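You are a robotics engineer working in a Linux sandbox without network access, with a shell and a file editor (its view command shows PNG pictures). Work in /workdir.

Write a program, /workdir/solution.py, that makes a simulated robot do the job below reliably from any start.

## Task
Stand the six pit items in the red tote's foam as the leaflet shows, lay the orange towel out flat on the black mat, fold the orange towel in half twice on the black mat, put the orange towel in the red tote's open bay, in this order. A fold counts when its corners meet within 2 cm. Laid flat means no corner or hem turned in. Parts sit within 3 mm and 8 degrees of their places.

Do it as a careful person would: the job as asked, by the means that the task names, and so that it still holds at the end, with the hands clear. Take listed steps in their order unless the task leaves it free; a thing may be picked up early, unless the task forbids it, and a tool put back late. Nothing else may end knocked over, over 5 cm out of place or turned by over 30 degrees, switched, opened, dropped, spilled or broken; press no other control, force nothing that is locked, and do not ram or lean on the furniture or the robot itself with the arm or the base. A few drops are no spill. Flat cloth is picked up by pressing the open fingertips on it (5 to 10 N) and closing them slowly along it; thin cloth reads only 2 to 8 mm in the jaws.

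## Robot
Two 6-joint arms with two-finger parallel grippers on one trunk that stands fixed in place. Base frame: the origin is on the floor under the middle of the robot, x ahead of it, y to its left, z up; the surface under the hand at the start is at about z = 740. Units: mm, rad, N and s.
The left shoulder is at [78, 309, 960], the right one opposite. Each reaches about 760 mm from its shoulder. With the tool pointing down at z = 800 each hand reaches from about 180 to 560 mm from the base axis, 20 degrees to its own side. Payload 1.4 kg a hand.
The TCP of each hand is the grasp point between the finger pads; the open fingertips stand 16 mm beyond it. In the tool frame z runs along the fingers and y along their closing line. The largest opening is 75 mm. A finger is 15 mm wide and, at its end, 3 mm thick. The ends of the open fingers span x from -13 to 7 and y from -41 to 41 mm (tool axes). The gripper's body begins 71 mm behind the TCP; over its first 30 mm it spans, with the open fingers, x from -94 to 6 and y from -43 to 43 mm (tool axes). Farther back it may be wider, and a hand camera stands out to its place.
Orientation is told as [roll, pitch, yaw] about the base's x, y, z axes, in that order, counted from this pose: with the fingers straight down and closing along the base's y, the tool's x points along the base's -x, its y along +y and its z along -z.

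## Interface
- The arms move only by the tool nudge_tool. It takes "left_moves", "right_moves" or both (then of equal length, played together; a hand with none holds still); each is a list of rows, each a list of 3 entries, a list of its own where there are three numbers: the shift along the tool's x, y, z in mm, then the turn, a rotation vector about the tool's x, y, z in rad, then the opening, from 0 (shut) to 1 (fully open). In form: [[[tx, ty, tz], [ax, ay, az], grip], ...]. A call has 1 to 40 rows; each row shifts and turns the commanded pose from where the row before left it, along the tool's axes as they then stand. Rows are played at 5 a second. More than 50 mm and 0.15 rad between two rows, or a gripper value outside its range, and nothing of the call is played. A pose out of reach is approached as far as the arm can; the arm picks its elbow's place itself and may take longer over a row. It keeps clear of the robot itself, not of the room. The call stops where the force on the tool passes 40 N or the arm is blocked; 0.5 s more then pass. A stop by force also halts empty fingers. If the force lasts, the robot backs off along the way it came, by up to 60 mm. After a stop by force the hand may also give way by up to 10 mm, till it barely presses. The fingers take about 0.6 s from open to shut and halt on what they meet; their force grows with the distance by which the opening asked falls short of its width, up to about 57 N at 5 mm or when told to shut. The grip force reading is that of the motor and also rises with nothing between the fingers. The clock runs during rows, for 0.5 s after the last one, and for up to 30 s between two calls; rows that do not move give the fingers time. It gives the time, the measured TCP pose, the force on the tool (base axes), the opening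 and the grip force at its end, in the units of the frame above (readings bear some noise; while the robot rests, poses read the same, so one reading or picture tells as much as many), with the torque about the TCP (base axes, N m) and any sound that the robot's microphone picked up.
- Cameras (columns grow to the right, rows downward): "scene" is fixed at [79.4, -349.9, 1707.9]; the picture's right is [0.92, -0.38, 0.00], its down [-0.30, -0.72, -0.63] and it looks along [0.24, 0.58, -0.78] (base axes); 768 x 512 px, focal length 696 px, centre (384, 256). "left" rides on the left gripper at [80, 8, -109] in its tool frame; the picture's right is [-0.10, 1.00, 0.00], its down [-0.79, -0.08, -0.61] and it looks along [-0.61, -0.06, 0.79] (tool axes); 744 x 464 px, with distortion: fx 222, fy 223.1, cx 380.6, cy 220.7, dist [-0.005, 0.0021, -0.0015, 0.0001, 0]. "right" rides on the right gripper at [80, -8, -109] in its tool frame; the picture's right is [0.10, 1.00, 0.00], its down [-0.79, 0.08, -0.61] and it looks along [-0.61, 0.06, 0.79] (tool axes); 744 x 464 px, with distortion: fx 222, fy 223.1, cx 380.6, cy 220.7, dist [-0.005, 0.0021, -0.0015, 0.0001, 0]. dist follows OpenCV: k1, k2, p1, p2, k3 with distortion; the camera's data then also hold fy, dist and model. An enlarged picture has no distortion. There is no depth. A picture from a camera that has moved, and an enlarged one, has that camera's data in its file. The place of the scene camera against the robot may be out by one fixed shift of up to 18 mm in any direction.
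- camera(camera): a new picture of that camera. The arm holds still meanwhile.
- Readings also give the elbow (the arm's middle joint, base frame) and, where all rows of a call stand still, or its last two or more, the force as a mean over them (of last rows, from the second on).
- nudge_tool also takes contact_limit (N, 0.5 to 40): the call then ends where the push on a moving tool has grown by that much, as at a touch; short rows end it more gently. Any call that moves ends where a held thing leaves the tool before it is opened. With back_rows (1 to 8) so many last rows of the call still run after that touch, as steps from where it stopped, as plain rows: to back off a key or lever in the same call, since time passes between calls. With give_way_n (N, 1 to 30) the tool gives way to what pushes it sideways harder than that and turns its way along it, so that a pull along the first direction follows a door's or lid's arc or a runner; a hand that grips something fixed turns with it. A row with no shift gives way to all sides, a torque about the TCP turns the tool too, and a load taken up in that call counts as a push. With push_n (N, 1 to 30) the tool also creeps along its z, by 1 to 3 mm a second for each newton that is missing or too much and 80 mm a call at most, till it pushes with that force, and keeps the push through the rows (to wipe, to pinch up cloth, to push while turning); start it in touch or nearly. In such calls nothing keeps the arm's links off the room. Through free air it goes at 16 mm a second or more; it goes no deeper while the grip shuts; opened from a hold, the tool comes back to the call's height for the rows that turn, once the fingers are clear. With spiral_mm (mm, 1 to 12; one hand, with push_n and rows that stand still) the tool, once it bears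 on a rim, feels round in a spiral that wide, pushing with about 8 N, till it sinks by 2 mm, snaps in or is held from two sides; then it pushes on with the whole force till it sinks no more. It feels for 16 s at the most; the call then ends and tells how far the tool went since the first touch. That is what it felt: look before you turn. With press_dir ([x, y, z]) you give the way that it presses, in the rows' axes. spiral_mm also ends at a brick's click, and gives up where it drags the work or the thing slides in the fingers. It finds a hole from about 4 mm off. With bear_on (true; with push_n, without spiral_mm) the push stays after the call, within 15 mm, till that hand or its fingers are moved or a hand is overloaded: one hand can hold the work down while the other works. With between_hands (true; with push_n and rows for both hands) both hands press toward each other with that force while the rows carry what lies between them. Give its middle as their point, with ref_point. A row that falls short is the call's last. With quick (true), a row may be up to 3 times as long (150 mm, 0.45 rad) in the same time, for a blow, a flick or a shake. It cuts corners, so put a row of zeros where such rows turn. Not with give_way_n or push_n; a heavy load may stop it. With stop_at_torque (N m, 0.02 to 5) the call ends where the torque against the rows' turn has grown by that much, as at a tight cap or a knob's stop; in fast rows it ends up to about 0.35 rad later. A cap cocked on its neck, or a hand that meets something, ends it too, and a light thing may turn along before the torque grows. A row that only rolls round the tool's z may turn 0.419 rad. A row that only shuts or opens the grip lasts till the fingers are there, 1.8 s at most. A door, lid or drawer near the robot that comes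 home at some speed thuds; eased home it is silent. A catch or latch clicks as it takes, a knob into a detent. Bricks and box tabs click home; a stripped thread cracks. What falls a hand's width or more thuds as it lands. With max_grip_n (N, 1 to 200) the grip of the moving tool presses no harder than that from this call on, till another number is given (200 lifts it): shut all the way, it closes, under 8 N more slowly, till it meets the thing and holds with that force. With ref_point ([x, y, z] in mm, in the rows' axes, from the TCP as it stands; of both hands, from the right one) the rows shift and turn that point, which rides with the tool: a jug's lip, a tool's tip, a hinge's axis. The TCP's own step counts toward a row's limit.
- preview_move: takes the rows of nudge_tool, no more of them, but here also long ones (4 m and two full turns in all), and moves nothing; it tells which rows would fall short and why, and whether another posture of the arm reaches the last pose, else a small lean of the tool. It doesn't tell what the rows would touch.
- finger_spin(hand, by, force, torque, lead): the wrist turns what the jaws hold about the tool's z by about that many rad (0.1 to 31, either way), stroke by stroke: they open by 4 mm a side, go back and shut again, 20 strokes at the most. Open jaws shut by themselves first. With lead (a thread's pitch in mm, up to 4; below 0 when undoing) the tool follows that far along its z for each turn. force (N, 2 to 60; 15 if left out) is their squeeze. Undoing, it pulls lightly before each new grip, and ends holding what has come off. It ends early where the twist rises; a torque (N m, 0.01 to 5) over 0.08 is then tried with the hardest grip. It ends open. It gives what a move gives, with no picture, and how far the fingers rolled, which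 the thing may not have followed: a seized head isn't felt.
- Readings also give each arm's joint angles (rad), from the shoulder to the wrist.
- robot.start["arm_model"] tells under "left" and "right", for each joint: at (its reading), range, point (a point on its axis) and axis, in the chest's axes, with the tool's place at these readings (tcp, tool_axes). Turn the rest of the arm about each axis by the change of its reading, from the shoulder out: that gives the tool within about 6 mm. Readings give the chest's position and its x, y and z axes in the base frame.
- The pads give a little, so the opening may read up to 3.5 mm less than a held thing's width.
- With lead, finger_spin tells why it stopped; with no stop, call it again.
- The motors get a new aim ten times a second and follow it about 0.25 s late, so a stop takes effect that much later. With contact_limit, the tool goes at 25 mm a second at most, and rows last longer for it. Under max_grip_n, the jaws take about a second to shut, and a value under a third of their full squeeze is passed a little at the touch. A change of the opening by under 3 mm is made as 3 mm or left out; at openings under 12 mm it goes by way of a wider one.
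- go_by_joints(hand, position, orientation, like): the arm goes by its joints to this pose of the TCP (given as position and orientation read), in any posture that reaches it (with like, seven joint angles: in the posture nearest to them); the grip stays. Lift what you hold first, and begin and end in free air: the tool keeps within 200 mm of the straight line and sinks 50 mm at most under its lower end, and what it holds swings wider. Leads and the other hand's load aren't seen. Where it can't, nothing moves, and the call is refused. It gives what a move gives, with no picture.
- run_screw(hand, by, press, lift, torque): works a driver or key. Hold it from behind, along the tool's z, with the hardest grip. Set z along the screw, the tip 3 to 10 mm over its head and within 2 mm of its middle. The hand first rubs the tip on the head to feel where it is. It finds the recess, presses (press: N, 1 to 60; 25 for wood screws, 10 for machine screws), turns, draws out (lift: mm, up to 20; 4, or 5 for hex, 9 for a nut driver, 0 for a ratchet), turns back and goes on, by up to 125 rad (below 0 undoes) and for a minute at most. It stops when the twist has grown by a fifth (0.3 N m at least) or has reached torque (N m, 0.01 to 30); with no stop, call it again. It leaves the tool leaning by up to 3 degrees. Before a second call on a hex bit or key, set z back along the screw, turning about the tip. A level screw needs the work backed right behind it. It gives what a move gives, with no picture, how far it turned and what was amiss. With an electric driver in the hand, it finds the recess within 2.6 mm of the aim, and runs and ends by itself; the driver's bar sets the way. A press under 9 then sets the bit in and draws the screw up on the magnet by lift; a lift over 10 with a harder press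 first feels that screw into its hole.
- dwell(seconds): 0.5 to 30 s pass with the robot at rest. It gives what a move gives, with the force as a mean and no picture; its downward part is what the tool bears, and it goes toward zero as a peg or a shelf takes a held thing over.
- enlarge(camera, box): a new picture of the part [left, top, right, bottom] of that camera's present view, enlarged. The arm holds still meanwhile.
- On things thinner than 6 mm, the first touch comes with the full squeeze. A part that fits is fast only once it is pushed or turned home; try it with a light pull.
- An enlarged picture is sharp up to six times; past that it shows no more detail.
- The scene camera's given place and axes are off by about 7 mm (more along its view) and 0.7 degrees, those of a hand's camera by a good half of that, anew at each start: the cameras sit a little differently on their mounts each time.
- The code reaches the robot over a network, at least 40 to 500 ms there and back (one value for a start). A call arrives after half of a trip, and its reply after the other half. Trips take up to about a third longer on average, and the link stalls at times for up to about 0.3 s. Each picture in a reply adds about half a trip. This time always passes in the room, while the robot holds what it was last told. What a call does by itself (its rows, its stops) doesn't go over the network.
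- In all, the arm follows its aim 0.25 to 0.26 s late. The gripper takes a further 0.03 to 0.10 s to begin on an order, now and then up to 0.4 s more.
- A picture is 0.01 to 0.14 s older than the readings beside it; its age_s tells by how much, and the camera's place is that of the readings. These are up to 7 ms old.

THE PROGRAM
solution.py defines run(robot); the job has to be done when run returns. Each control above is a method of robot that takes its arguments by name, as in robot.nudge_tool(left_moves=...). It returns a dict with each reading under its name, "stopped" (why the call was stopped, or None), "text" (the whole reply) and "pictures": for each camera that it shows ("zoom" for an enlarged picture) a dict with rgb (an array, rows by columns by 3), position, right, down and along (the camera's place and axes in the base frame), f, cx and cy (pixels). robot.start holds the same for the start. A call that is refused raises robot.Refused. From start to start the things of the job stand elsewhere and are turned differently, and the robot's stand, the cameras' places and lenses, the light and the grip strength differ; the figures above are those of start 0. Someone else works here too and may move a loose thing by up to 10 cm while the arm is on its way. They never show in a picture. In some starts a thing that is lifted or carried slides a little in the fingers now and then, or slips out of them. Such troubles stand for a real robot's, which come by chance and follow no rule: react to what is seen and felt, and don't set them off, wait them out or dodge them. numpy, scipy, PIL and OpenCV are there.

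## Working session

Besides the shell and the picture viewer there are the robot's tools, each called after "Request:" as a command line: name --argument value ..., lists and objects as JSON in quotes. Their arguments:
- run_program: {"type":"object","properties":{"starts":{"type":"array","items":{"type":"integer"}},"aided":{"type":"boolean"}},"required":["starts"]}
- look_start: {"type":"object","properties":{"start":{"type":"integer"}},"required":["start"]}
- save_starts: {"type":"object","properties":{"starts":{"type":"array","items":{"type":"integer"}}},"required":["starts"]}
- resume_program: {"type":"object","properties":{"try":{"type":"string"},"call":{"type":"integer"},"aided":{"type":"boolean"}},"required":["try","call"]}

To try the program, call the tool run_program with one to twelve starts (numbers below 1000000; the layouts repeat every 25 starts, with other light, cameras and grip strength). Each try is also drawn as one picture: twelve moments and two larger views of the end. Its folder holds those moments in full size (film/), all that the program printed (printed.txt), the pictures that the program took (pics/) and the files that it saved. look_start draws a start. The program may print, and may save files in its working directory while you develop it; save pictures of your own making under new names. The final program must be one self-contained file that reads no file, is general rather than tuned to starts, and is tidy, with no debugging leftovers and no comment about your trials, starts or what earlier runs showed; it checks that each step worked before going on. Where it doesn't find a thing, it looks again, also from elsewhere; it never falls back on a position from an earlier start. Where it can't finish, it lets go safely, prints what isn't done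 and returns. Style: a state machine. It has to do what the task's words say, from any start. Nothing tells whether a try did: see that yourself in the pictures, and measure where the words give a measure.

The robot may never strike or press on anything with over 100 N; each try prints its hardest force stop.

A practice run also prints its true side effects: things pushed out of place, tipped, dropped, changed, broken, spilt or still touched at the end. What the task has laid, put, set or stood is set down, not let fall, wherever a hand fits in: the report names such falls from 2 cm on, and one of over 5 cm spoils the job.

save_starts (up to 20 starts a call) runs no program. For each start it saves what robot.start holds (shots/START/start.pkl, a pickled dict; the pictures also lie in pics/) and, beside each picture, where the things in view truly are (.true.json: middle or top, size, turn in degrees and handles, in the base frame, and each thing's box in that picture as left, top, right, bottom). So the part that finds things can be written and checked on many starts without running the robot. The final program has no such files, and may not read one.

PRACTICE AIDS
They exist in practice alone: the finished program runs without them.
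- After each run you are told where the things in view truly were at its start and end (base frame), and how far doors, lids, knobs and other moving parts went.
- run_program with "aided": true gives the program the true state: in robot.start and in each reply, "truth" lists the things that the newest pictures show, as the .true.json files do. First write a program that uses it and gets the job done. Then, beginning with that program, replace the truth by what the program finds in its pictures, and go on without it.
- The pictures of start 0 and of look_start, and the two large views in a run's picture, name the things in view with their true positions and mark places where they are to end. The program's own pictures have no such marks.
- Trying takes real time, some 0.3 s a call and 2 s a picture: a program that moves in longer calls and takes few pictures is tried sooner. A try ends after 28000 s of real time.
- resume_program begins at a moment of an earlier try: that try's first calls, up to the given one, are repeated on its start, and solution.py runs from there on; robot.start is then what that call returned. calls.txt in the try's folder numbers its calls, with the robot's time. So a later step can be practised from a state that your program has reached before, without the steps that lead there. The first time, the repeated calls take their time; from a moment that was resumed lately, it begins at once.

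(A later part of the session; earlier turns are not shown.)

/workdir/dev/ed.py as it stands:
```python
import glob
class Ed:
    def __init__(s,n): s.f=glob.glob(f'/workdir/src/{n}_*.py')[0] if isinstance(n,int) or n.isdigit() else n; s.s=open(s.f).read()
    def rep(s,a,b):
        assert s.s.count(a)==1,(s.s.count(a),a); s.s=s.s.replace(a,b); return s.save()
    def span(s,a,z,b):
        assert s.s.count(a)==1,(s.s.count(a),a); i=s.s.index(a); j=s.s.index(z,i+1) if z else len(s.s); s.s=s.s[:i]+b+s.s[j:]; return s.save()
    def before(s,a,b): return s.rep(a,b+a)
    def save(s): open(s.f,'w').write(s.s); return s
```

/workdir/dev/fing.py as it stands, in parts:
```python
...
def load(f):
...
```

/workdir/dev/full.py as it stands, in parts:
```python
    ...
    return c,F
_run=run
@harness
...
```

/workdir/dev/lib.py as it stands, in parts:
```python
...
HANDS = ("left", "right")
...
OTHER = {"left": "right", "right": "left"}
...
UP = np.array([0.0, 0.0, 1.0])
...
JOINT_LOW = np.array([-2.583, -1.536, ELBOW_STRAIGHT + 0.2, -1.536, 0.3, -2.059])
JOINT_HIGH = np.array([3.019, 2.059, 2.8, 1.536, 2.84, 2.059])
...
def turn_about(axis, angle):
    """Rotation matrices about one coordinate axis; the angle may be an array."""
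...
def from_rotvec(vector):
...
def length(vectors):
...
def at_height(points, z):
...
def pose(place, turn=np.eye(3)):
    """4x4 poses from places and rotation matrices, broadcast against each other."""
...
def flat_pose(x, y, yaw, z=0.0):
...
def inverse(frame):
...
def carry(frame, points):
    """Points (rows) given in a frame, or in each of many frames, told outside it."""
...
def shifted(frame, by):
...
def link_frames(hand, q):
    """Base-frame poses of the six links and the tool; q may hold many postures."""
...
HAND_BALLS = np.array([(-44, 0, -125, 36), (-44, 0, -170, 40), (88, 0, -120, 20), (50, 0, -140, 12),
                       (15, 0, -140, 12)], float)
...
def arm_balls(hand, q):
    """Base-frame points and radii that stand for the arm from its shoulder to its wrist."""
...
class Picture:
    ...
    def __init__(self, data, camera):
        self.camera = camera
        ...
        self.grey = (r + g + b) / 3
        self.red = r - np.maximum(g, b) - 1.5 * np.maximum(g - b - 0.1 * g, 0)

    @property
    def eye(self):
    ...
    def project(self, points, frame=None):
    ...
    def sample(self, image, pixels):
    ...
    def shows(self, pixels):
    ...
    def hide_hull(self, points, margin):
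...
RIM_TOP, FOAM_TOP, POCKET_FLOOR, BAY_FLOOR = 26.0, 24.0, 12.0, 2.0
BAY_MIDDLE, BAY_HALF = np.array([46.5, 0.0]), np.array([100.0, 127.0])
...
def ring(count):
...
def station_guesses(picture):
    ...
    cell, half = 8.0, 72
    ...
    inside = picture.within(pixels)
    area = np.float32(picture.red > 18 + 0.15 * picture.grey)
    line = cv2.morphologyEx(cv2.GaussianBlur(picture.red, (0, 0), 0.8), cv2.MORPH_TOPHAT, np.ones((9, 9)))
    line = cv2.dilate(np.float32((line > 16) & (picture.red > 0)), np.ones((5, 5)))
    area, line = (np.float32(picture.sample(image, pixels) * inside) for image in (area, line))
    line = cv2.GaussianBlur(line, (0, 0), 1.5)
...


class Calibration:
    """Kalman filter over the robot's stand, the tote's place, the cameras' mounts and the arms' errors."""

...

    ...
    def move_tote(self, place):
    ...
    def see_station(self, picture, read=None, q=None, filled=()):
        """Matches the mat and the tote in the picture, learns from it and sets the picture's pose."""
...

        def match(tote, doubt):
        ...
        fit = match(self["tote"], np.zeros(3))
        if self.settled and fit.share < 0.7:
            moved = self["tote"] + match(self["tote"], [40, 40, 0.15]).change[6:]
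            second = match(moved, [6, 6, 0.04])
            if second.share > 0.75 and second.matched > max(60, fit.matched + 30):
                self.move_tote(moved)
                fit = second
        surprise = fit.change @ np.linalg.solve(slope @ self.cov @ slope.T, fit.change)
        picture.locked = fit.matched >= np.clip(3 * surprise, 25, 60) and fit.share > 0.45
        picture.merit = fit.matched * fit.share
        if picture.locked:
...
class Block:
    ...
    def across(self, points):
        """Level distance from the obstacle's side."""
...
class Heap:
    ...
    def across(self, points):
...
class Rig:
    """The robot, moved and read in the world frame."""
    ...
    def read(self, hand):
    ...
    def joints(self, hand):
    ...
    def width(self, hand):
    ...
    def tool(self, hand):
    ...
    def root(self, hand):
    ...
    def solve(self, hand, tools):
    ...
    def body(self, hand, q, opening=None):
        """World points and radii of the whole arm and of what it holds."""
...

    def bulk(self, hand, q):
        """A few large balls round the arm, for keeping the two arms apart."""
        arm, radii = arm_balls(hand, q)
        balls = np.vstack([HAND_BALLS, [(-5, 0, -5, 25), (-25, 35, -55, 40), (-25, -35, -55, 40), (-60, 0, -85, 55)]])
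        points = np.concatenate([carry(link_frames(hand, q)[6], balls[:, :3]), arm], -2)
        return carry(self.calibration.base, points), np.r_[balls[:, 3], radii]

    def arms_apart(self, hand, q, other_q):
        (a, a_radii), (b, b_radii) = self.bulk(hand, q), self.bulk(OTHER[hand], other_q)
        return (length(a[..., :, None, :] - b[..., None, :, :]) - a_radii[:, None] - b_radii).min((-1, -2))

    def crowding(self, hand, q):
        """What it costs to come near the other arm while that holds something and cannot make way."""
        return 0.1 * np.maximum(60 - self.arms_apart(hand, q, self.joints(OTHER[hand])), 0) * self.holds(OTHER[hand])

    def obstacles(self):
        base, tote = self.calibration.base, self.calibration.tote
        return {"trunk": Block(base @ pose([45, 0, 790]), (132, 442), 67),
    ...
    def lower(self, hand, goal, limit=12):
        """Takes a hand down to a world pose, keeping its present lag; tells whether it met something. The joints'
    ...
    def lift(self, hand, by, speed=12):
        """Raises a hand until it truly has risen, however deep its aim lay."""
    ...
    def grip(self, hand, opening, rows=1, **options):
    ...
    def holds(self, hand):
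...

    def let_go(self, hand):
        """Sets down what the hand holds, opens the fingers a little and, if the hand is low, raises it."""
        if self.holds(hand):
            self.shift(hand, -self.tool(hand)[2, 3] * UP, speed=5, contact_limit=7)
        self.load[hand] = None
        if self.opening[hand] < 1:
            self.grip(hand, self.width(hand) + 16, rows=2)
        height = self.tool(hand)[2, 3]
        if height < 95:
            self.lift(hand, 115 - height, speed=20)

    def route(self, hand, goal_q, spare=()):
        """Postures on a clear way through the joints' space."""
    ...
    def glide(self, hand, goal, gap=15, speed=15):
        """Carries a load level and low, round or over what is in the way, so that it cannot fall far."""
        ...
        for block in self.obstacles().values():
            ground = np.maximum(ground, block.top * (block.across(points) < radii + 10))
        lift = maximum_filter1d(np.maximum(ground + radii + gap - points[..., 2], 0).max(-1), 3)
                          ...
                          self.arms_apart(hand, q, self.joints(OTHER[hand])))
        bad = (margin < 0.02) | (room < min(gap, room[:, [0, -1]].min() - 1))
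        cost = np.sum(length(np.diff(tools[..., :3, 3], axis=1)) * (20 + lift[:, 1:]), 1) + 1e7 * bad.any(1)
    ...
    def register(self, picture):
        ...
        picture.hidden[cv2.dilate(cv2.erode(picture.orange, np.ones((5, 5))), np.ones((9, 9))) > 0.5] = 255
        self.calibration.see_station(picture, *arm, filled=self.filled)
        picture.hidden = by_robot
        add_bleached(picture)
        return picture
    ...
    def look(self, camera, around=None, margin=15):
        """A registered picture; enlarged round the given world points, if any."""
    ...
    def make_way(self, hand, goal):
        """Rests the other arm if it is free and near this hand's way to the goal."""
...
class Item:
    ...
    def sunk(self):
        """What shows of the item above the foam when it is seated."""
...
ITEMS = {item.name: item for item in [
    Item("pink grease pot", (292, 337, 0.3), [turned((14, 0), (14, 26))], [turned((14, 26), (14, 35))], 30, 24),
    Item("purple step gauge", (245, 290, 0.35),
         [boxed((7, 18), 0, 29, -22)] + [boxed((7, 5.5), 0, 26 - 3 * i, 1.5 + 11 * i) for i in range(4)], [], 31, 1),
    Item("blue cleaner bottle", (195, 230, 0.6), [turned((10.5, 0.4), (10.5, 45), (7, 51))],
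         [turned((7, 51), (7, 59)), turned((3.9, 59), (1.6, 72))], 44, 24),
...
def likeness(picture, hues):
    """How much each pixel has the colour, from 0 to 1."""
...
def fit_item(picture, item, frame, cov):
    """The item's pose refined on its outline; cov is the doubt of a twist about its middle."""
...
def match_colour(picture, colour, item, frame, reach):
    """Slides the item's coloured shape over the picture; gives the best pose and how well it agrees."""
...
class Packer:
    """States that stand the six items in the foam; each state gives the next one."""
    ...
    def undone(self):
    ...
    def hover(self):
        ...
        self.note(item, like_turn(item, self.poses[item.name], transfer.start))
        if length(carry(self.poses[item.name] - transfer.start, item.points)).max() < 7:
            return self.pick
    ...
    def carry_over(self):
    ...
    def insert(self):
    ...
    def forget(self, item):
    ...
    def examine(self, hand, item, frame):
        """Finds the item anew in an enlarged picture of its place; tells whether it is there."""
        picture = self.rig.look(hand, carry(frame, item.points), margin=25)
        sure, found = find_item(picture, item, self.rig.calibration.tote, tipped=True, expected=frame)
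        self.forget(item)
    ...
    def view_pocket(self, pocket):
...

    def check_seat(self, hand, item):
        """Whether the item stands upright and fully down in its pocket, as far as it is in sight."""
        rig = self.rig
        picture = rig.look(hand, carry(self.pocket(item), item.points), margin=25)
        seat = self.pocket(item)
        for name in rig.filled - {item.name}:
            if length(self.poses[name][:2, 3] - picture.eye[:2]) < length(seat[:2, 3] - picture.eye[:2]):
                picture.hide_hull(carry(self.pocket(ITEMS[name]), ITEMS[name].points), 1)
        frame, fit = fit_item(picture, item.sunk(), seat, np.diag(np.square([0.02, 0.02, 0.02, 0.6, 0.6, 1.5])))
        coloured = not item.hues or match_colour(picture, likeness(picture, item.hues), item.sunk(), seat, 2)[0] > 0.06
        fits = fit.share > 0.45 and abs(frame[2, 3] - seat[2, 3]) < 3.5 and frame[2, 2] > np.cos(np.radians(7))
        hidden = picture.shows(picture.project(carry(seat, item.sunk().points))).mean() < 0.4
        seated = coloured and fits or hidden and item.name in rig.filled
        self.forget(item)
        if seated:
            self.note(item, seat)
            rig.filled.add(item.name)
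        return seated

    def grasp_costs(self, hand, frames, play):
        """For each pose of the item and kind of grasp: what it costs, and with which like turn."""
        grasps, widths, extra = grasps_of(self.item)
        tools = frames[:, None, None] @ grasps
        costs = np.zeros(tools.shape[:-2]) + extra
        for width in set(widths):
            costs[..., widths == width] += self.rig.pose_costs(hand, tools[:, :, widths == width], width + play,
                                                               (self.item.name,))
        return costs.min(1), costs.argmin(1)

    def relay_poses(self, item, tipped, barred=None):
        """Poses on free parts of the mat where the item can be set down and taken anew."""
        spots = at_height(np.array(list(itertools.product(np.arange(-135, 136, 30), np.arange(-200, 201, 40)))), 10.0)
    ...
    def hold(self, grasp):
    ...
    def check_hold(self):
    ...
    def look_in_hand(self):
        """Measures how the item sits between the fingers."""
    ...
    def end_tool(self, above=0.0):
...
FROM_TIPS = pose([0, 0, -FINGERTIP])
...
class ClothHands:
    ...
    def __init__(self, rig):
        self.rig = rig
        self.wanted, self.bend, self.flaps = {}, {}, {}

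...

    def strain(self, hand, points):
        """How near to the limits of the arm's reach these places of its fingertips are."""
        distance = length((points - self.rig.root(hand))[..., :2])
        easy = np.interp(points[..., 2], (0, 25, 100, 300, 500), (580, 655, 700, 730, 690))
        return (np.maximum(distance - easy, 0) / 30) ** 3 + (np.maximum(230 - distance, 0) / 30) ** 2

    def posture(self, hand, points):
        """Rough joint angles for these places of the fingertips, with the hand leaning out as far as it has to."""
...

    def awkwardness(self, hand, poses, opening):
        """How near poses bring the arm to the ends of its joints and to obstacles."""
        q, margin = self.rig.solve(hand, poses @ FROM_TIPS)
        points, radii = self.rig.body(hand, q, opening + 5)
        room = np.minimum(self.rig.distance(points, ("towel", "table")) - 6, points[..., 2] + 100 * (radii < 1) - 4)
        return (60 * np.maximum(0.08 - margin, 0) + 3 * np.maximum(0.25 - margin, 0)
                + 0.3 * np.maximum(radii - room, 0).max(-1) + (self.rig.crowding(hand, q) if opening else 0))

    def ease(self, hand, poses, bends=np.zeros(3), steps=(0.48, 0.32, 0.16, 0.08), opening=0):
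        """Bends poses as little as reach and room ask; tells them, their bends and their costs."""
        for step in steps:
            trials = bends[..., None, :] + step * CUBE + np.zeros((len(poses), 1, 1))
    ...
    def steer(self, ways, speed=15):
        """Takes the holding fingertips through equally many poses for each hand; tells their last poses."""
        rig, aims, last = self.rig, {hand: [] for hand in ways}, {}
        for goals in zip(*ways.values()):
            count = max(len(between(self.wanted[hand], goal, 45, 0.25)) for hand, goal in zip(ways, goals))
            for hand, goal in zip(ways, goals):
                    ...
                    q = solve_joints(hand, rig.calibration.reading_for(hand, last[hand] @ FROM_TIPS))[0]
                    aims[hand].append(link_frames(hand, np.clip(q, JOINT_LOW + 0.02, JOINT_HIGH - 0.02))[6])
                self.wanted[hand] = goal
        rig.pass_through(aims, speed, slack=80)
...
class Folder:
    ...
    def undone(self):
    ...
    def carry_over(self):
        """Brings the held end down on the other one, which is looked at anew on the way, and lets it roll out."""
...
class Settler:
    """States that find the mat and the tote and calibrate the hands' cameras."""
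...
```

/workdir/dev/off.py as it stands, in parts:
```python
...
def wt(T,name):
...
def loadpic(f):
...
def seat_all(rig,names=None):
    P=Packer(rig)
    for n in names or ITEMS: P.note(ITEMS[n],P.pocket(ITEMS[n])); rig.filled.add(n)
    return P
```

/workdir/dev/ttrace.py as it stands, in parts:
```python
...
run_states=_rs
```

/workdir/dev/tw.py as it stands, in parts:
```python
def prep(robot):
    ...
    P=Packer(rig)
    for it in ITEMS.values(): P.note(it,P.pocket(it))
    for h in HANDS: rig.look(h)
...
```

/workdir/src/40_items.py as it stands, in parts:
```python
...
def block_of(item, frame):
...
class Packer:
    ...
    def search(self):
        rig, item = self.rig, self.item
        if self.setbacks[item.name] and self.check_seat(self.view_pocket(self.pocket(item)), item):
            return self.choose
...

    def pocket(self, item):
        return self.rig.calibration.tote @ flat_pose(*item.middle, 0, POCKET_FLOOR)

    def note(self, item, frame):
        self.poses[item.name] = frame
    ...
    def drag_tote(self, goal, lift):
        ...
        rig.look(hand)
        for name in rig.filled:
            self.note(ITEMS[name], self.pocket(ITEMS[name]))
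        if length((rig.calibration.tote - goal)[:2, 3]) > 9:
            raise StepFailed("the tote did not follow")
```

```bash
cd /workdir/dev; cp -r ../src ../old/src075; cat > e_.py <<'EOF'
from ed import Ed
e=Ed(20)
e.rep('''        self.red = r - np.maximum(g, b) - 1.5 * np.maximum(g - b - 0.1 * g, 0)
''','''        self.red = r - np.maximum(g, b) - 1.5 * np.maximum(g - b - 0.1 * g, 0)
        self.is_red = np.float32(self.red > 18 + 0.15 * self.grey)
''')
e=Ed(25)
e.rep('''    area = np.float32(picture.red > 18 + 0.15 * picture.grey)
''','')
e.rep("for image in (area, line))","for image in (picture.is_red, line))")
e.before("class Calibration:",'''def tote_guess(picture, last):
    """The tote's pose (x, y, yaw), near its last one, at which the bay best covers what is red."""
    cell, half, reach = 6.0, 36, 20
    grid = (np.moveaxis(np.indices((2 * (half + reach) + 1,) * 2), 0, -1) - half - reach) * cell
    pixels = picture.project(at_height(grid + last[:2], RIM_TOP))
    red = np.float32((2 * picture.sample(picture.is_red, pixels) - 1) * picture.shows(pixels))
    shifts, found = grid[half:-half, half:-half].reshape(-1, 2), []
    for turn in np.arange(-0.5, 0.51, 0.05):
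        local = grid[reach:-reach, reach:-reach] @ turn_about(2, last[2] + turn)[:2, :2]
        bay = np.float32((abs(local - BAY_MIDDLE) < BAY_HALF + 3).all(-1))
        score = cv2.matchTemplate(red, bay, cv2.TM_CCORR).ravel() - 0.05 * length(shifts) - 10 * abs(turn)
        found.append((score.max(), *shifts[score.argmax()], turn))
    return last + max(found)[1:]


''')
e.span('''        if self.settled and fit.share < 0.7:''','''        surprise =''','''        if self.settled and fit.share < 0.7:
            for guess, doubt in (self["tote"].copy(), [40, 40, 0.15]), (tote_guess(picture, self["tote"]), [12, 12, 0.06]):
                moved = guess + match(guess, doubt).change[6:]
                second = match(moved, [6, 6, 0.04])
                if second.share > 0.75 and second.matched > max(45, fit.matched + 30):
                    self.move_tote(moved)
                    fit = second
                    break
''')
e=Ed(30)
e.rep("block.top * (block.across(points) < radii + 10))","(block.top + 5) * (block.across(points) < radii + 22))")
e.rep("bad = (margin < 0.02) | (room <","bad = (margin < np.minimum(0.15, margin[:, [0, -1]].min(1, keepdims=True) - 0.01).clip(0.02))\n        bad |= (room <")
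e.rep('''        self.calibration.see_station(picture, *arm, filled=self.filled)
''','''        self.calibration.see_station(picture, *arm, filled=self.filled)
        self.blocks.update({name: block_of(ITEMS[name], self.pocket(ITEMS[name])) for name in self.filled})
''')
e.before("    def obstacles(self):",'''    def pocket(self, item):
        return self.calibration.tote @ flat_pose(*item.middle, 0, POCKET_FLOOR)

''')
e.span("    def let_go(","    def route(",'''    def let_go(self, hand):
        """Sets down what the hand holds, opens the fingers, wide for cloth, and, if the hand is low, raises it."""
        if self.holds(hand):
            self.lower(hand, shifted(self.tool(hand), -self.tool(hand)[2, 3] * UP), limit=9)
        self.load[hand] = None
        if self.opening[hand] < 1:
            self.grip(hand, self.width(hand) + (16 if self.width(hand) > 10 else 50), rows=3)
        height = self.tool(hand)[2, 3]
        if height < 95:
            self.lift(hand, 115 - height, speed=20)

''')
e.span("    def bulk(","    def pocket(",'''    def bulk(self, hand, q):
        """A few large balls round the arm, for keeping the two arms apart."""
        arm, radii = arm_balls(hand, q)
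        balls = np.vstack([HAND_BALLS, [(-5, 0, -5, 25), (-25, 35, -55, 40), (-25, -35, -55, 40), (-60, 0, -85, 55)]])
        frames = link_frames(hand, q)
        points = np.concatenate([carry(frames[6], balls[:, :3]), carry(frames[0], -np.outer((0, 60), UP)), arm], -2)
        return carry(self.calibration.base, points), np.r_[balls[:, 3], 65, 65, radii]

    def arms_apart(self, hand, q, other_q):
        (a, a_radii), (b, b_radii) = self.bulk(hand, q), self.bulk(OTHER[hand], other_q)
        return (length(a[..., :, None, :] - b[..., None, :, :]) - a_radii[:, None] - b_radii).min((-1, -2))

    def crowding(self, hand, q):
        """What it costs to come near the other arm while that holds something and cannot make way."""
        return 0.1 * np.maximum(60 - self.arms_apart(hand, q, self.joints(OTHER[hand])), 0) * self.holds(OTHER[hand])

''')
e=Ed(40)
e.span("    def pocket(self, item):","    def note(","")
e.s=e.s.replace("self.pocket(","self.rig.pocket(");e.save()
e.rep('''        for name in rig.filled:
            self.note(ITEMS[name], self.rig.pocket(ITEMS[name]))
''','')
EOF
python3 e_.py; grep -n "rig.pocket" ../src/40_items.py; grep -n "Setback\|stop" ../runs/075_start50/log.txt | head -20 | cut -c1-420
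```

```text
89:        if self.setbacks[item.name] and self.check_seat(self.view_pocket(self.rig.pocket(item)), item):
261:        picture = rig.look(hand, carry(self.rig.pocket(item), item.points), margin=25)
262:        seat = self.rig.pocket(item)
265:                picture.hide_hull(carry(self.rig.pocket(ITEMS[name]), ITEMS[name].points), 1)
304:        stops = [(start[None], PICK_PLAY), (self.rig.pocket(item)[None], RELEASE_PLAY)]
322:        if self.rig.obstacles()["trunk"].across(carry(self.rig.pocket(item), item.points)).min() < 10:
358:            end = like_turn(self.item, self.rig.pocket(self.item), end)
111:  [53] nudge_tool lx5 p[274.2, 200.8, 771.9] F[-0.1, 1.0, -0.1] w13.8 g33.5 contact_limit=6 t=95.9 real=3.4 stopped in row 5 (left hand): the force on the tool changed by as much as was asked; the commanded pose now lies on the row's line, as far along as the tool got ["stopped in row 5 (left hand): the force on the tool changed by as much as was asked; the commanded pose now lies on the row's line, as far along 
186:Setback: the left arm fell short (out of reach).
196:Setback: the left arm fell short (out of reach).
198:  [101] nudge_tool lx15 p[211.0, 303.9, 782.7] F[-0.1, 0.2, 0.3] w19.5 g32.8 contact_limit=7 t=181.1 real=2.6 stopped in row 9 (left hand): the force on the tool changed by as much as was asked; the commanded pose now lies on the row's line, as far along as the tool got ["stopped in row 9 (left hand): the force on the tool changed by as much as was asked; the commanded pose now lies on the row's line, as far alon
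286:  [146] nudge_tool lx3 p[278.9, 308.6, 788.9] F[-1.6, -0.8, 0.9] w24.6 g53.3 max_grip_n=35 t=255.3 real=2.0 stopped in row 3 (left hand): the held thing left the tool; the commanded pose is now the measured one ['stopped in row 3 (left hand): the held thing left the tool; the commanded pose is now the measured one']
313:  [161] nudge_tool lx9 p[264.5, 115.1, 802.3] F[1.2, -1.1, -0.1] w24.7 g35.2 contact_limit=8 t=278.4 real=3.6 stopped in row 9 (left hand): the force on the tool changed by as much as was asked; the commanded pose now lies on the row's line, as far along as the tool got ["stopped in row 9 (left hand): the force on the tool changed by as much as was asked; the commanded pose now lies on the row's line, as far alon
570:Setback: the right arm fell short (out of reach).
604:  [322] nudge_tool rx27 p[399.4, 266.6, 783.3] F[-0.3, -1.0, -1.7] w0.0 g44.1 max_grip_n=200 t=589.3 real=20.3 stopped in row 27 (right hand): the held thing left the tool; the commanded pose is now the measured one ['stopped in row 27 (right hand): the held thing left the tool; the commanded pose is now the measured one']
653:  [353] nudge_tool lx27 p[243.0, 476.9, 766.6] F[2.1, 1.4, 0.4] w9.0 g0.1 max_grip_n=200 t=655.4 real=13.7 stopped in row 17 (left hand): the held thing left the tool; the commanded pose is now the measured one ['stopped in row 17 (left hand): the held thing left the tool; the commanded pose is now the measured one']
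781:Setback: the right arm fell short (out of reach).
786:  [433] nudge_tool lx13 p[395.4, 537.0, 769.3] F[1.2, -0.5, 0.3] w3.6 g57.4 contact_limit=7 t=829.1 real=11.8 stopped in row 12 (left hand): the force on the tool changed by as much as was asked; the commanded pose now lies on the row's line, as far along as the tool got ["stopped in row 12 (left hand): the force on the tool changed by as much as was asked; the commanded pose now lies on the row's line, as far al
789:  [436] nudge_tool rx13 p[371.1, 304.8, 821.5] F[-2.0, -6.2, 1.4] w4.8 g56.9 contact_limit=7 t=833.6 real=3.0 stopped in row 2 (right hand): the force on the tool changed by as much as was asked; the commanded pose now lies on the row's line, as far along as the tool got ["stopped in row 2 (right hand): the force on the tool changed by as much as was asked; the commanded pose now lies on the row's line, as far al
817:Setback: the towel shows no corner where one is needed.
1000:Setback: the left arm fell short (out of reach).
1005:  [559] nudge_tool lx15 p[395.2, 532.0, 770.8] F[-1.0, -0.1, 1.8] w3.9 g56.9 contact_limit=7 t=1097.0 real=7.5 stopped in row 13 (left hand): the force on the tool changed by as much as was asked; the commanded pose now lies on the row's line, as far along as the tool got ["stopped in row 13 (left hand): the force on the tool changed by as much as was asked; the commanded pose now lies on the row's line, as far 
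1008:  [562] nudge_tool rx14 p[377.0, 298.7, 817.7] F[2.9, 6.8, -1.3] w3.9 g57.2 contact_limit=7 t=1102.8 real=4.1 stopped in row 5 (right hand): the force on the tool changed by as much as was asked; the commanded pose now lies on the row's line, as far along as the tool got ["stopped in row 5 (right hand): the force on the tool changed by as much as was asked; the commanded pose now lies on the row's line, as far a
1036:Setback: the towel shows no corner where one is needed.
1153:  [645] nudge_tool lx27 p[338.8, 271.8, 788.3] F[0.0, 1.0, 0.6] w0.7 g0.1 max_grip_n=200 t=1281.0 real=24.2 stopped in row 27 (left hand): the held thing left the tool; the commanded pose is now the measured one ['stopped in row 27 (left hand): the held thing left the tool; the commanded pose is now the measured one']
1177:Setback: the right arm fell short (out of reach).
1182:  [662] nudge_tool lx14 p[391.8, 487.0, 791.4] F[0.4, -1.6, 1.9] w3.8 g8.7 contact_limit=7 t=1320.9 real=5.7 stopped in row 9 (left hand): the force on the tool changed by as much as was asked; the commanded pose now lies on the row's line, as far along as the tool got ["stopped in row 9 (left hand): the force on the tool changed by as much as was asked; the commanded pose now lies on the row's line, as far alon
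```

```bash
cd /workdir/dev; cat > e_.py <<'EOF'
from ed import Ed
e=Ed(40)
e.before("@dataclass\nclass Transfer:",'''def leaning_poses(item, seat):
    """Poses in which the item leans on the rim of its pocket."""
    pivot = pose([0, 0, FOAM_TOP - POCKET_FLOOR])
    turns = from_rotvec(np.vstack([at_height(tilt * ring(8), 0.0) for tilt in (0.25, 0.55, 0.85)]))
    frames = seat @ pivot @ pose(np.zeros(3), turns) @ inverse(pivot)
    return shifted(frames, np.outer(POCKET_FLOOR - carry(frames, item.points)[..., 2].min(1), UP))


''')
e.span("    def carry_over(self):","    def insert(",'''    def carry_over(self):
        """Takes the item over its place, and again if that turns out to be elsewhere or is not made out."""
        rig, hand = self.rig, self.transfer.hand
        for _ in range(3):
            self.check_hold()
            goal = self.end_tool(32 if self.transfer.into_pocket else 18)
            rig.make_way(hand, goal)
            rig.glide(hand, goal)
            if not self.look_in_hand() and self.transfer.into_pocket:
                rig.look("scene")
                rig.lift(hand, 40)
                rig.look(hand)
            elif length((self.end_tool() - goal)[:2, 3]) < 12:
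                break
        return self.insert if self.transfer.into_pocket else self.set_down

''')
e.rep('''        """Measures how the item sits between the fingers."""''','''        """Measures how the item sits between the fingers; tells whether the camera also made out where it is."""''')
e.rep('''        self.check_hold()
        rig.look(hand)
        points =''','''        self.check_hold()
        locked = rig.look(hand).locked
        points =''')
e.rep('''            self.hold(inverse(frame) @ tool)
''','''            self.hold(inverse(frame) @ tool)
        return locked or picture.locked
''')
e.rep("self.view_pocket(self.rig.pocket(item))","self.view_pocket(rig.pocket(item))")
EOF
python3 e_.py; python3 build.py; cat > t_lean.py <<'EOF'
from off import *
import re
def test(p,it,others=()):
    seat=p.d['tote']@flat_pose(*it.middle,0,POCKET_FLOOR)
    for o in ITEMS.values():
        s=p.d['tote']@flat_pose(*o.middle,0,POCKET_FLOOR)
        if o is not it and o.name in p.d['truth'] and length((wt(p.d['truth'],o.name)-s)[:2,3])<10 and length(s[:2,3]-p.eye[:2])<length(seat[:2,3]-p.eye[:2]): p.hide_hull(carry(s,o.points),1)
    t=time.time()
    fr,fit=fit_item(p,it.sunk(),seat,np.diag(np.square([0.02,0.02,0.02,0.6,0.6,1.5])))
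    col=likeness(p,it.hues)
    a0=match_colour(p,col,it.sunk(),seat,2)[0]
    if fit.share>0.85: return f'{it.name[:6]} true {p.d["truth"][it.name]["tilt"]} up {fit.matched} {fit.share:.2f} {a0:.2f}',False
    L=[fit_item(p,it.sunk(),F,np.diag(np.square([0.12,0.12,0.05,2.5,2.5,2.5]))) for F in leaning_poses(it,seat)]
    G,g=max(L,key=lambda x:x[1].share*x[1].matched**0.3)
    return f'{it.name[:6]} true {p.d["truth"][it.name]["tilt"]} up {fit.matched} {fit.share:.2f} {a0:.2f} lean {g.matched} {g.share:.2f} {match_colour(p,col,it.sunk(),G,2)[0]:.2f} tilt {np.degrees(np.arccos(G[2,2])):.0f} t{time.time()-t:.1f}',True
for lf in sorted(glob.glob('/workdir/runs/*/log.txt')):
    run=lf.split('/')[3]
    if run[:3] not in sys.argv[1:]: continue
    last=None; n=0
    for l in open(lf):
        m=re.match(r'\s*\[(\d+)\] enlarge camera=(\w+)',l)
        if m: last=m
        m=re.match(r'\s*check_seat (\w+ \w+ \w+) (\d+) (\S+)',l)
        if m:
            p=loadpic(f'/workdir/runs/{run}/p{int(last[1]):03d}_{last[2]}.pkl'); n+=1
            s,low=test(p,ITEMS[m[1]])
            if low or p.d['truth'][m[1]]['tilt']>5: print(run,last[1],s)
    print(run,n)
EOF
python3 t_lean.py 075
```

```text
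075_start50 110 blue c true 0 up 15 0.23 0.01 lean 24 0.34 0.00 tilt 27 t0.9
075_start50 139 blue c true 0 up 47 0.77 0.43 lean 52 0.83 0.42 tilt 0 t0.8
075_start50 165 yellow true 0 up 59 0.79 0.53 lean 53 0.68 0.52 tilt 1 t0.9
075_start50 230 green  true 0 up 51 0.81 0.84 lean 54 0.84 0.83 tilt 4 t0.6
075_start50 233 yellow true 0 up 31 0.84 0.36 lean 26 0.76 0.28 tilt 12 t0.8
075_start50 13
075_start51 38 pink g true 0 up 49 0.82 0.79 lean 55 0.92 0.77 tilt 3 t0.7
075_start51 115 blue c true 0 up 55 0.73 0.45 lean 48 0.63 0.46 tilt 2 t0.8
075_start51 146 yellow true 0 up 61 0.80 0.59 lean 43 0.54 0.54 tilt 2 t0.8
075_start51 227 blue c true 0 up 54 0.79 0.68 lean 50 0.74 0.69 tilt 1 t0.8
075_start51 229 green  true 0 up 73 0.76 0.90 lean 64 0.67 0.87 tilt 3 t0.8
075_start51 232 yellow true 0 up 64 0.76 0.71 lean 38 0.44 0.57 tilt 4 t1.3
075_start51 12
075_start53 39 pink g true 0 up 51 0.85 0.78 lean 56 0.92 0.85 tilt 3 t1.0
075_start53 105 blue c true 0 up 49 0.80 0.57 lean 34 0.57 0.19 tilt 17 t1.2
075_start53 137 yellow true 0 up 64 0.84 0.07 lean 62 0.83 0.06 tilt 1 t1.3
075_start53 164 green  true 0 up 65 0.84 0.89 lean 59 0.80 0.90 tilt 2 t1.1
075_start53 204 clear  true 0 up 50 0.75 0.82 lean 51 0.76 0.82 tilt 1 t1.0
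075_start53 208 blue c true 0 up 52 0.78 0.62 lean 31 0.44 0.38 tilt 6 t1.3
075_start53 210 green  true 0 up 82 0.81 0.89 lean 77 0.76 0.90 tilt 4 t1.2
075_start53 213 yellow true 0 up 59 0.69 0.65 lean 58 0.69 0.66 tilt 1 t1.4
075_start53 12
075_start56 179 blue c true 1 up 55 0.80 0.61 lean 59 0.84 0.59 tilt 0 t1.1
075_start56 209 yellow true 1 up 53 0.72 0.50 lean 40 0.53 0.36 tilt 15 t1.2
075_start56 254 green  true 14 up 60 0.76 0.89 lean 73 0.94 0.91 tilt 15 t1.0
075_start56 280 clear  true 1 up 46 0.78 0.69 lean 34 0.54 0.68 tilt 10 t1.0
075_start56 284 blue c true 1 up 48 0.79 0.59 lean 34 0.50 0.35 tilt 25 t1.1
075_start56 286 green  true 14 up 39 0.59 0.66 lean 68 0.93 0.63 tilt 19 t0.9
075_start56 287 pink g true 49 up 20 0.27 0.15 lean 65 0.76 0.38 tilt 49 t1.2
075_start56 288 purple true 1 up 57 0.76 0.78 lean 63 0.82 0.75 tilt 5 t1.0
075_start56 289 yellow true 1 up 63 0.84 0.65 lean 62 0.83 0.66 tilt 2 t1.0
075_start56 292 pink g true 49 up 17 0.39 0.00 lean 55 0.81 0.45 tilt 49 t1.0
075_start56 329 pink g true 49 up 10 0.24 0.00 lean 52 0.79 0.41 tilt 49 t1.0
075_start56 367 blue c true 1 up 42 0.67 0.52 lean 28 0.44 0.16 tilt 22 t0.8
075_start56 369 green  true 14 up 64 0.63 0.84 lean 79 0.80 0.82 tilt 12 t1.1
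075_start56 371 yellow true 1 up 52 0.73 0.54 lean 37 0.53 0.47 tilt 3 t1.0
075_start56 19
075_start62 123 blue c true 0 up 47 0.80 0.53 lean 29 0.43 0.27 tilt 23 t1.0
075_start62 173 yellow true 0 up 61 0.72 0.30 lean 46 0.53 0.30 tilt 8 t0.9
075_start62 230 clear  true 0 up 45 0.69 0.59 lean 46 0.70 0.59 tilt 5 t0.8
075_start62 233 blue c true 0 up 58 0.81 0.54 lean 32 0.44 0.16 tilt 17 t1.4
075_start62 235 green  true 0 up 84 0.85 0.89 lean 69 0.67 0.74 tilt 5 t1.3
075_start62 238 yellow true 0 up 81 0.84 0.57 lean 80 0.82 0.57 tilt 0 t1.5
075_start62 12
075_start63 97 pink g true 1 up 47 0.78 0.82 lean 58 0.97 0.77 tilt 2 t0.9
075_start63 154 blue c true 1 up 51 0.82 0.51 lean 36 0.58 0.50 tilt 9 t1.0
075_start63 186 yellow true 1 up 56 0.77 0.47 lean 32 0.44 0.54 tilt 12 t1.0
075_start63 232 green  true 1 up 56 0.77 0.89 lean 59 0.81 0.88 tilt 2 t0.9
075_start63 259 blue c true 1 up 47 0.71 0.56 lean 34 0.46 0.20 tilt 47 t1.0
075_start63 261 green  true 1 up 54 0.69 0.91 lean 81 0.79 0.88 tilt 8 t1.0
075_start63 264 yellow true 1 up 40 0.78 0.40 lean 34 0.49 0.29 tilt 12 t0.9
075_start63 12
075_start64 146 yellow true 0 up 62 0.84 0.57 lean 37 0.49 0.54 tilt 3 t1.1
075_start64 200 green  true 0 up 58 0.78 0.90 lean 55 0.76 0.76 tilt 3 t0.8
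075_start64 230 clear  true 0 up 50 0.77 0.75 lean 51 0.78 0.75 tilt 0 t0.9
075_start64 236 green  true 0 up 79 0.80 0.90 lean 87 0.88 0.88 tilt 2 t1.1
075_start64 237 pink g true 0 up 51 0.78 0.61 lean 57 0.86 0.50 tilt 3 t0.9
075_start64 239 yellow true 0 up 68 0.85 0.61 lean 37 0.46 0.61 tilt 4 t1.1
075_start64 12
075_start65 95 blue c true 0 up 54 0.78 0.40 lean 31 0.47 0.29 tilt 8 t1.0
075_start65 124 yellow true 0 up 58 0.79 0.73 lean 35 0.45 0.59 tilt 5 t1.1
075_start65 152 green  true 0 up 59 0.81 0.86 lean 60 0.81 0.86 tilt 4 t0.6
075_start65 239 blue c true 17 up 29 0.44 0.32 lean 53 0.74 0.33 tilt 13 t0.8
075_start65 244 yellow true 0 up 67 0.81 0.76 lean 70 0.85 0.76 tilt 1 t1.0
075_start65 247 blue c true 17 up 32 0.51 0.26 lean 40 0.58 0.35 tilt 25 t0.7
075_start65 250 blue c true 17 up 26 0.38 0.31 lean 53 0.72 0.45 tilt 22 t0.7
075_start65 252 green  true 0 up 86 0.83 0.88 lean 83 0.80 0.89 tilt 1 t0.8
075_start65 254 purple true 0 up 59 0.78 0.78 lean 71 0.85 0.68 tilt 16 t0.8
075_start65 255 yellow true 0 up 66 0.84 0.74 lean 41 0.51 0.72 tilt 1 t1.1
075_start65 258 blue c true 17 up 42 0.58 0.34 lean 59 0.78 0.39 tilt 23 t1.3
075_start65 261 blue c true 17 up 28 0.42 0.32 lean 54 0.75 0.42 tilt 22 t0.8
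075_start65 265 purple true 0 up 57 0.76 0.77 lean 73 0.88 0.66 tilt 17 t1.1
075_start65 266 yellow true 0 up 59 0.74 0.70 lean 39 0.49 0.62 tilt 3 t1.1
075_start65 269 blue c true 17 up 28 0.43 0.28 lean 51 0.74 0.36 tilt 22 t1.1
075_start65 306 blue c true 17 up 27 0.42 0.28 lean 49 0.71 0.36 tilt 22 t1.1
075_start65 346 purple true 0 up 54 0.72 0.77 lean 75 0.90 0.65 tilt 20 t1.3
075_start65 347 yellow true 0 up 65 0.81 0.74 lean 41 0.51 0.75 tilt 0 t1.4
075_start65 33
075_start70 105 blue c true 0 up 0 0.00 0.00 lean 16 0.43 0.00 tilt 51 t0.4
075_start70 161 green  true 0 up 63 0.84 0.88 lean 65 0.88 0.88 tilt 2 t1.2
075_start70 187 clear  true 0 up 47 0.82 0.68 lean 40 0.70 0.68 tilt 5 t1.1
075_start70 190 blue c true 0 up 59 0.80 0.60 lean 40 0.53 0.18 tilt 22 t1.3
075_start70 192 green  true 0 up 69 0.81 0.91 lean 71 0.85 0.91 tilt 5 t1.4
075_start70 194 purple true 0 up 57 0.74 0.77 lean 73 0.92 0.76 tilt 3 t1.5
075_start70 12
075_start72 102 blue c true 0 up 48 0.76 0.56 lean 50 0.79 0.57 tilt 0 t1.3
075_start72 133 yellow true 0 up 64 0.83 0.43 lean 37 0.47 0.37 tilt 4 t1.4
075_start72 202 green  true 0 up 47 0.63 0.88 lean 68 0.93 0.89 tilt 1 t0.8
075_start72 233 blue c true 0 up 47 0.70 0.72 lean 25 0.37 0.68 tilt 2 t1.0
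075_start72 235 green  true 0 up 55 0.71 0.90 lean 79 0.80 0.91 tilt 4 t0.8
075_start72 237 purple true 0 up 61 0.82 0.74 lean 67 0.89 0.73 tilt 2 t1.0
075_start72 238 yellow true 0 up 71 0.84 0.65 lean 55 0.64 0.64 tilt 1 t1.5
075_start72 12
```

```bash
cd /workdir/dev; cat > e_.py <<'EOF'
from ed import Ed
e=Ed(40)
e.span("    def check_seat(","    def grasp_costs(",'''    def check_seat(self, hand, item):
        """Whether the item stands upright and fully down in its pocket, as far as it is in sight. If it leans there,
        its pose is noted, so that it is taken anew."""
        rig, sunk = self.rig, item.sunk()
        picture = rig.look(hand, carry(rig.pocket(item), item.points), margin=25)
        seat, colour = rig.pocket(item), likeness(picture, item.hues)
        for other in map(ITEMS.get, rig.filled):
            if length(rig.pocket(other)[:2, 3] - picture.eye[:2]) < length(seat[:2, 3] - picture.eye[:2]):
                picture.hide_hull(carry(rig.pocket(other), other.points), 1)

        def match(guess, doubt):
            found, fit = fit_item(picture, sunk, guess, np.diag(np.square(doubt)))
            return fit.share, match_colour(picture, colour, sunk, found, 2)[0], found

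        share, agreement, frame = match(seat, [0.02, 0.02, 0.02, 0.6, 0.6, 1.5])
        fits = share > 0.45 and abs(frame[2, 3] - seat[2, 3]) < 3.5 and frame[2, 2] > np.cos(np.radians(7))
        hidden = picture.shows(picture.project(carry(seat, sunk.points))).mean() < 0.4
        seated = fits and (agreement > 0.05 or not item.hues) or hidden and item.name in rig.filled
        self.forget(item)
        for guess in leaning_poses(item, seat) if share < 0.8 and not hidden else ():
            lean_share, lean_agreement, frame = match(guess, [0.12, 0.12, 0.05, 2.5, 2.5, 2.5])
            if (lean_share > max(1.2 * share, 0.65) and lean_agreement > max(0.92 * agreement, 0.2)
                    and frame[2, 2] < np.cos(np.radians(9))):
                self.note(item, frame)
                seated, share = False, lean_share / 1.2
        if seated:
            self.note(item, seat)
            rig.filled.add(item.name)
        return seated

''')
e.rep('''        if self.setbacks[item.name] and self.check_seat(self.view_pocket(rig.pocket(item)), item):
            return self.choose
''','''        if self.setbacks[item.name]:
            self.check_seat(self.view_pocket(rig.pocket(item)), item)
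            if item.name in self.poses:
                return self.choose
''')
e.rep('''        picture = self.rig.look(hand, carry(frame, item.points), margin=25)
        sure, found =''','''        if length((frame - self.rig.pocket(item))[:2, 3]) < 20 and carry(frame, item.points)[:, 2].min() < FOAM_TOP - 4:
            self.check_seat(hand, item)
            return item.name in self.poses
        picture = self.rig.look(hand, carry(frame, item.points), margin=25)
        sure, found =''')
e.rep("        if length(carry(self.poses[item.name] - transfer.start, item.points)).max() < 7:","        if length(carry(self.poses[item.name] - transfer.start, item.points)).max() < 7 and item.name not in rig.filled:")
e=Ed(45)
e.rep("self.wanted, self.bend, self.flaps = {}, {}, {}","self.wanted, self.bend, self.flaps, self.planned = {}, {}, {}, {}")
e.span("    def strain(","    def posture(",'''    def strain(self, hand, points):
        """How near these places of the fingertips are to the end of the arm's reach, or to a shoulder."""
        distance, other = (length((points - self.rig.root(each))[..., :2]) for each in (hand, OTHER[hand]))
        easy = np.interp(points[..., 2], (0, 25, 100, 300, 500), (580, 655, 700, 730, 690))
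        return (np.maximum(distance - easy, 0) / 30) ** 3 + (np.maximum(235 - np.minimum(distance, other), 0) / 30) ** 2

''')
e.span("    def awkwardness(","    def ease(",'''    def awkwardness(self, hand, poses, opening):
        """How near poses bring the arm to the ends of its joints, to obstacles and to the other arm."""
        rig = self.rig
        q, margin = rig.solve(hand, poses @ FROM_TIPS)
        points, radii = rig.body(hand, q, opening + 5)
        room = np.minimum(rig.distance(points, ("towel", "table")) - 6, points[..., 2] + 100 * (radii < 1) - 4)
        crowding = rig.crowding(hand, q) if opening else 0.1 * np.maximum(25 - rig.arms_apart(hand, q, self.planned[OTHER[hand]]), 0)
        return (60 * np.maximum(0.08 - margin, 0) + 3 * np.maximum(0.25 - margin, 0)
                + 0.3 * np.maximum(radii - room, 0).max(-1) + crowding)

''')
e.rep('''        rig, aims, last = self.rig, {hand: [] for hand in ways}, {}
''','''        rig, aims, last = self.rig, {hand: [] for hand in ways}, {}
        self.planned = {hand: rig.joints(hand) for hand in HANDS}
''')
e.rep('''                    aims[hand].append(link_frames(hand, np.clip(q, JOINT_LOW + 0.02, JOINT_HIGH - 0.02))[6])
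''','''                    self.planned[hand] = np.clip(q, JOINT_LOW + 0.02, JOINT_HIGH - 0.02)
                    aims[hand].append(link_frames(hand, self.planned[hand])[6])
''')
EOF
python3 e_.py; cat > e16.py <<'EOF'
@harness
def run(robot):
    rig=Rig(robot); rig.filled=set(ITEMS)
    run_states(Settler(rig),2)
    P=Packer(rig); P.tote_home=rig.calibration.tote; P.cramped=[]
    for it in ITEMS.values(): P.note(it,rig.pocket(it))
    P.begin=P.finish; run_states(P,6); print('Not done',P.undone())
EOF
python3 - <<'EOF'
s=open('tw.py').read()
s=s.replace("P.pocket(it)","rig.pocket(it)"); open('tw.py','w').write(s)
s=open('off.py').read()
s=s.replace("P.pocket(","rig.pocket("); open('off.py','w').write(s)
s=open('full.py').read()
i=s.index('_run=run'); open('itrace.py','w').write(s[:i])
EOF
python3 build.py ttrace.py itrace.py e16.py; grep -n "STATE" ../runs/075_start56/log.txt | sed -n 45,60p | cut -c1-140; ./T 075_start70 200 | sed -n '/STATE lay_out/,$p' | head -60
```

```text
344:STATE carry_over yellow oil bottle (array([ 14.1, -84.9,  65. ]), 103.0, 3) call 192 real 410
353:STATE insert yellow oil bottle (array([ -93.3, -213.5,   84. ]), 223.0, 2) call 195 real 421
369:STATE release yellow oil bottle (array([ -96.2, -213.5,   54. ]), 224.0, 1) call 205 real 436
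377:STATE choose yellow oil bottle (array([ -96.2, -215. ,   53. ]), 224.0, 1) call 209 real 443
379:STATE hover green battery tin (array([ -52.3, -116. ,   17. ]), 0.0, 0) call 209 real 443
386:STATE choose green battery tin (array([  31.8, -120.9,   17. ]), -3.0, 0) call 212 real 451
388:STATE hover green battery tin (array([  31.8, -120.9,   17. ]), -3.0, 0) call 212 real 451
395:STATE pick green battery tin (array([  31.8, -120.9,   17. ]), -3.0, 0) call 215 real 459
405:STATE carry_over green battery tin (array([  29. , -126.6,   39. ]), -3.0, 2) call 224 real 469
414:STATE insert green battery tin (array([ -94. , -378.3,   62. ]), 90.0, 15) call 227 real 479
448:STATE release green battery tin (array([ -92.6, -381.1,   36. ]), 91.0, 15) call 250 real 523
456:STATE choose green battery tin (array([ -94.8, -381.8,   36. ]), 91.0, 14) call 254 real 529
458:STATE hover clear wheel tube (array([-73.5, -39.6,  24. ]), 43.0, 0) call 254 real 529
465:STATE pick clear wheel tube (array([-73.5, -39.6,  24. ]), 43.0, 0) call 257 real 535
475:STATE carry_over clear wheel tube (array([-77.8, -41. ,  49. ]), 43.0, 2) call 266 real 544
485:STATE insert clear wheel tube (array([ -91.9, -316.8,   77. ]), 14.0, 2) call 270 real 557
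STATE lay_out call 398 real 1341
 LAY l [-134 260 385] [-134 -155 22] at [-125 -144 36] r [ 74 260 385] [ 74 -155 22] at [ 81 -150 33]
STATE inspect call 404 real 1385
 BOX 0.97 [-34 23] [402 276] (-182,213 0.3T) (95,227 0.0T) (112,-168 0.3T)
TOWEL [[-158,-182,3],[-181,212,6],[95,227,3],[111,-166,3]] 1.0
 NEAT 0 True cut [5,3,5,4]
STATE take_hem call 414 real 1407
 corner [-182 213] true-seen [1,-1,6]
Setback: the towel shows no corner where one is needed.
STATE recover call 414 real 1407
STATE inspect call 416 real 1413
 BOX 0.97 [-34 23] [401 276] (-182,213 0.3T) (94,227 0.3T) (111,-168 0.4T)
TOWEL [[-158,-182,3],[-181,212,6],[95,227,3],[111,-166,3]] 1.0
 NEAT 0 True cut [13,3,6,4]
STATE take_hem call 425 real 1431
 corner [-182 213] true-seen [1,-1,6]
Setback: the towel shows no corner where one is needed.
STATE recover call 425 real 1431
STATE inspect call 427 real 1436
 BOX 0.97 [-34 23] [401 277] (-182,213 0.3T) (95,228 0.5T) (111,-168 0.3T)
TOWEL [[-158,-182,3],[-181,212,6],[95,227,3],[111,-166,3]] 1.0
 NEAT 0 True cut [13,3,5,4]
STATE take_hem call 436 real 1453
 corner [-182 213] true-seen [1,-1,6]
Setback: the towel shows no corner where one is needed.
STATE recover call 436 real 1453
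STATE inspect call 438 real 1458
 BOX 0.97 [-34 22] [402 277] (-182,213 0.2T) (94,227 0.2T) (112,-168 0.3T)
TOWEL [[-158,-182,3],[-181,212,6],[95,227,3],[111,-166,3]] 1.0
 NEAT 0 False cut [17,3,5,3]
STATE choose call 447 real 1476
STATE take_pair call 447 real 1476
 PINCH right [ 74 216] closing -177.0 lean 48.0 width 3.8 tips [ 67 216 21] true [-7,7,14]
 corner [-163 216] true-seen [0,5,6]
 PINCH left [-140 194] closing 53.0 lean 36.0 width 5.1 tips [-142 191 23] true [-16,23,27]
 SPAN 222.58
TOWEL stretched [[-102,85,47],[-127,103,415],[35,-73,413],[62,-122,67]] 0.12
STATE draw_out call 468 real 1579
 LAY l [-148 -195 440] [-36 225 25] at [-31 230 47] r [ 57 -250 440] [170 170 25] at [168 175 44]
STATE inspect call 474 real 1615
 BOX 0.96 [19 38] [404 278] (-174,-97 0.0T) (-49,267 1.4T) (207,184 1.9T) (84,-197 0.0T)
TOWEL [[-175,-97,3],[-47,272,1],[208,181,1],[84,-196,3]] 1.0
 NEAT 0 True cut [11,8,3,12]
STATE choose call 484 real 1639
STATE take_pair call 484 real 1639
 PINCH left [-148 -85] closing 89.0 lean 30.0 width 4.5 tips [-151 -79 20] true [-30,6,15]
 corner [ 66 -191] true-seen [0,-1,3]
 PINCH right [ 52 -171] closing 159.0 lean 24.0 width 3.8 tips [ 40 -170 29] true [-17,-12,32]
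 SPAN 221.28
TOWEL stretched [[-145,84,382],[-128,66,38],[62,-112,69],[20,-85,410]] 0.11
STATE lay_out call 506 real 1727
 LAY l [-137 260 385] [-137 -155 22] at [-134 -153 32] r [ 77 260 385] [ 77 -155 22] at [ 83 -157 33]
STATE inspect call 512 real 1767
 BOX 0.97 [-33 13] [406 280] (-151,-202 0.0T) (85,224 0.3T) (119,-174 0.0T)
TOWEL [[-151,-202,4],[-193,190,1],[84,223,3],[119,-173,3]] 1.0
 NEAT 0 True cut [1,14,9,7]
STATE choose call 522 real 1791
STATE take_pair call 522 real 1791
 PINCH left [-131 -180] closing 46.0 lean 36.0 width 5.0 tips [-132 -176 24] true [-15,3,5]
 corner [ 101 -186] true-seen [-1,-2,3]
```

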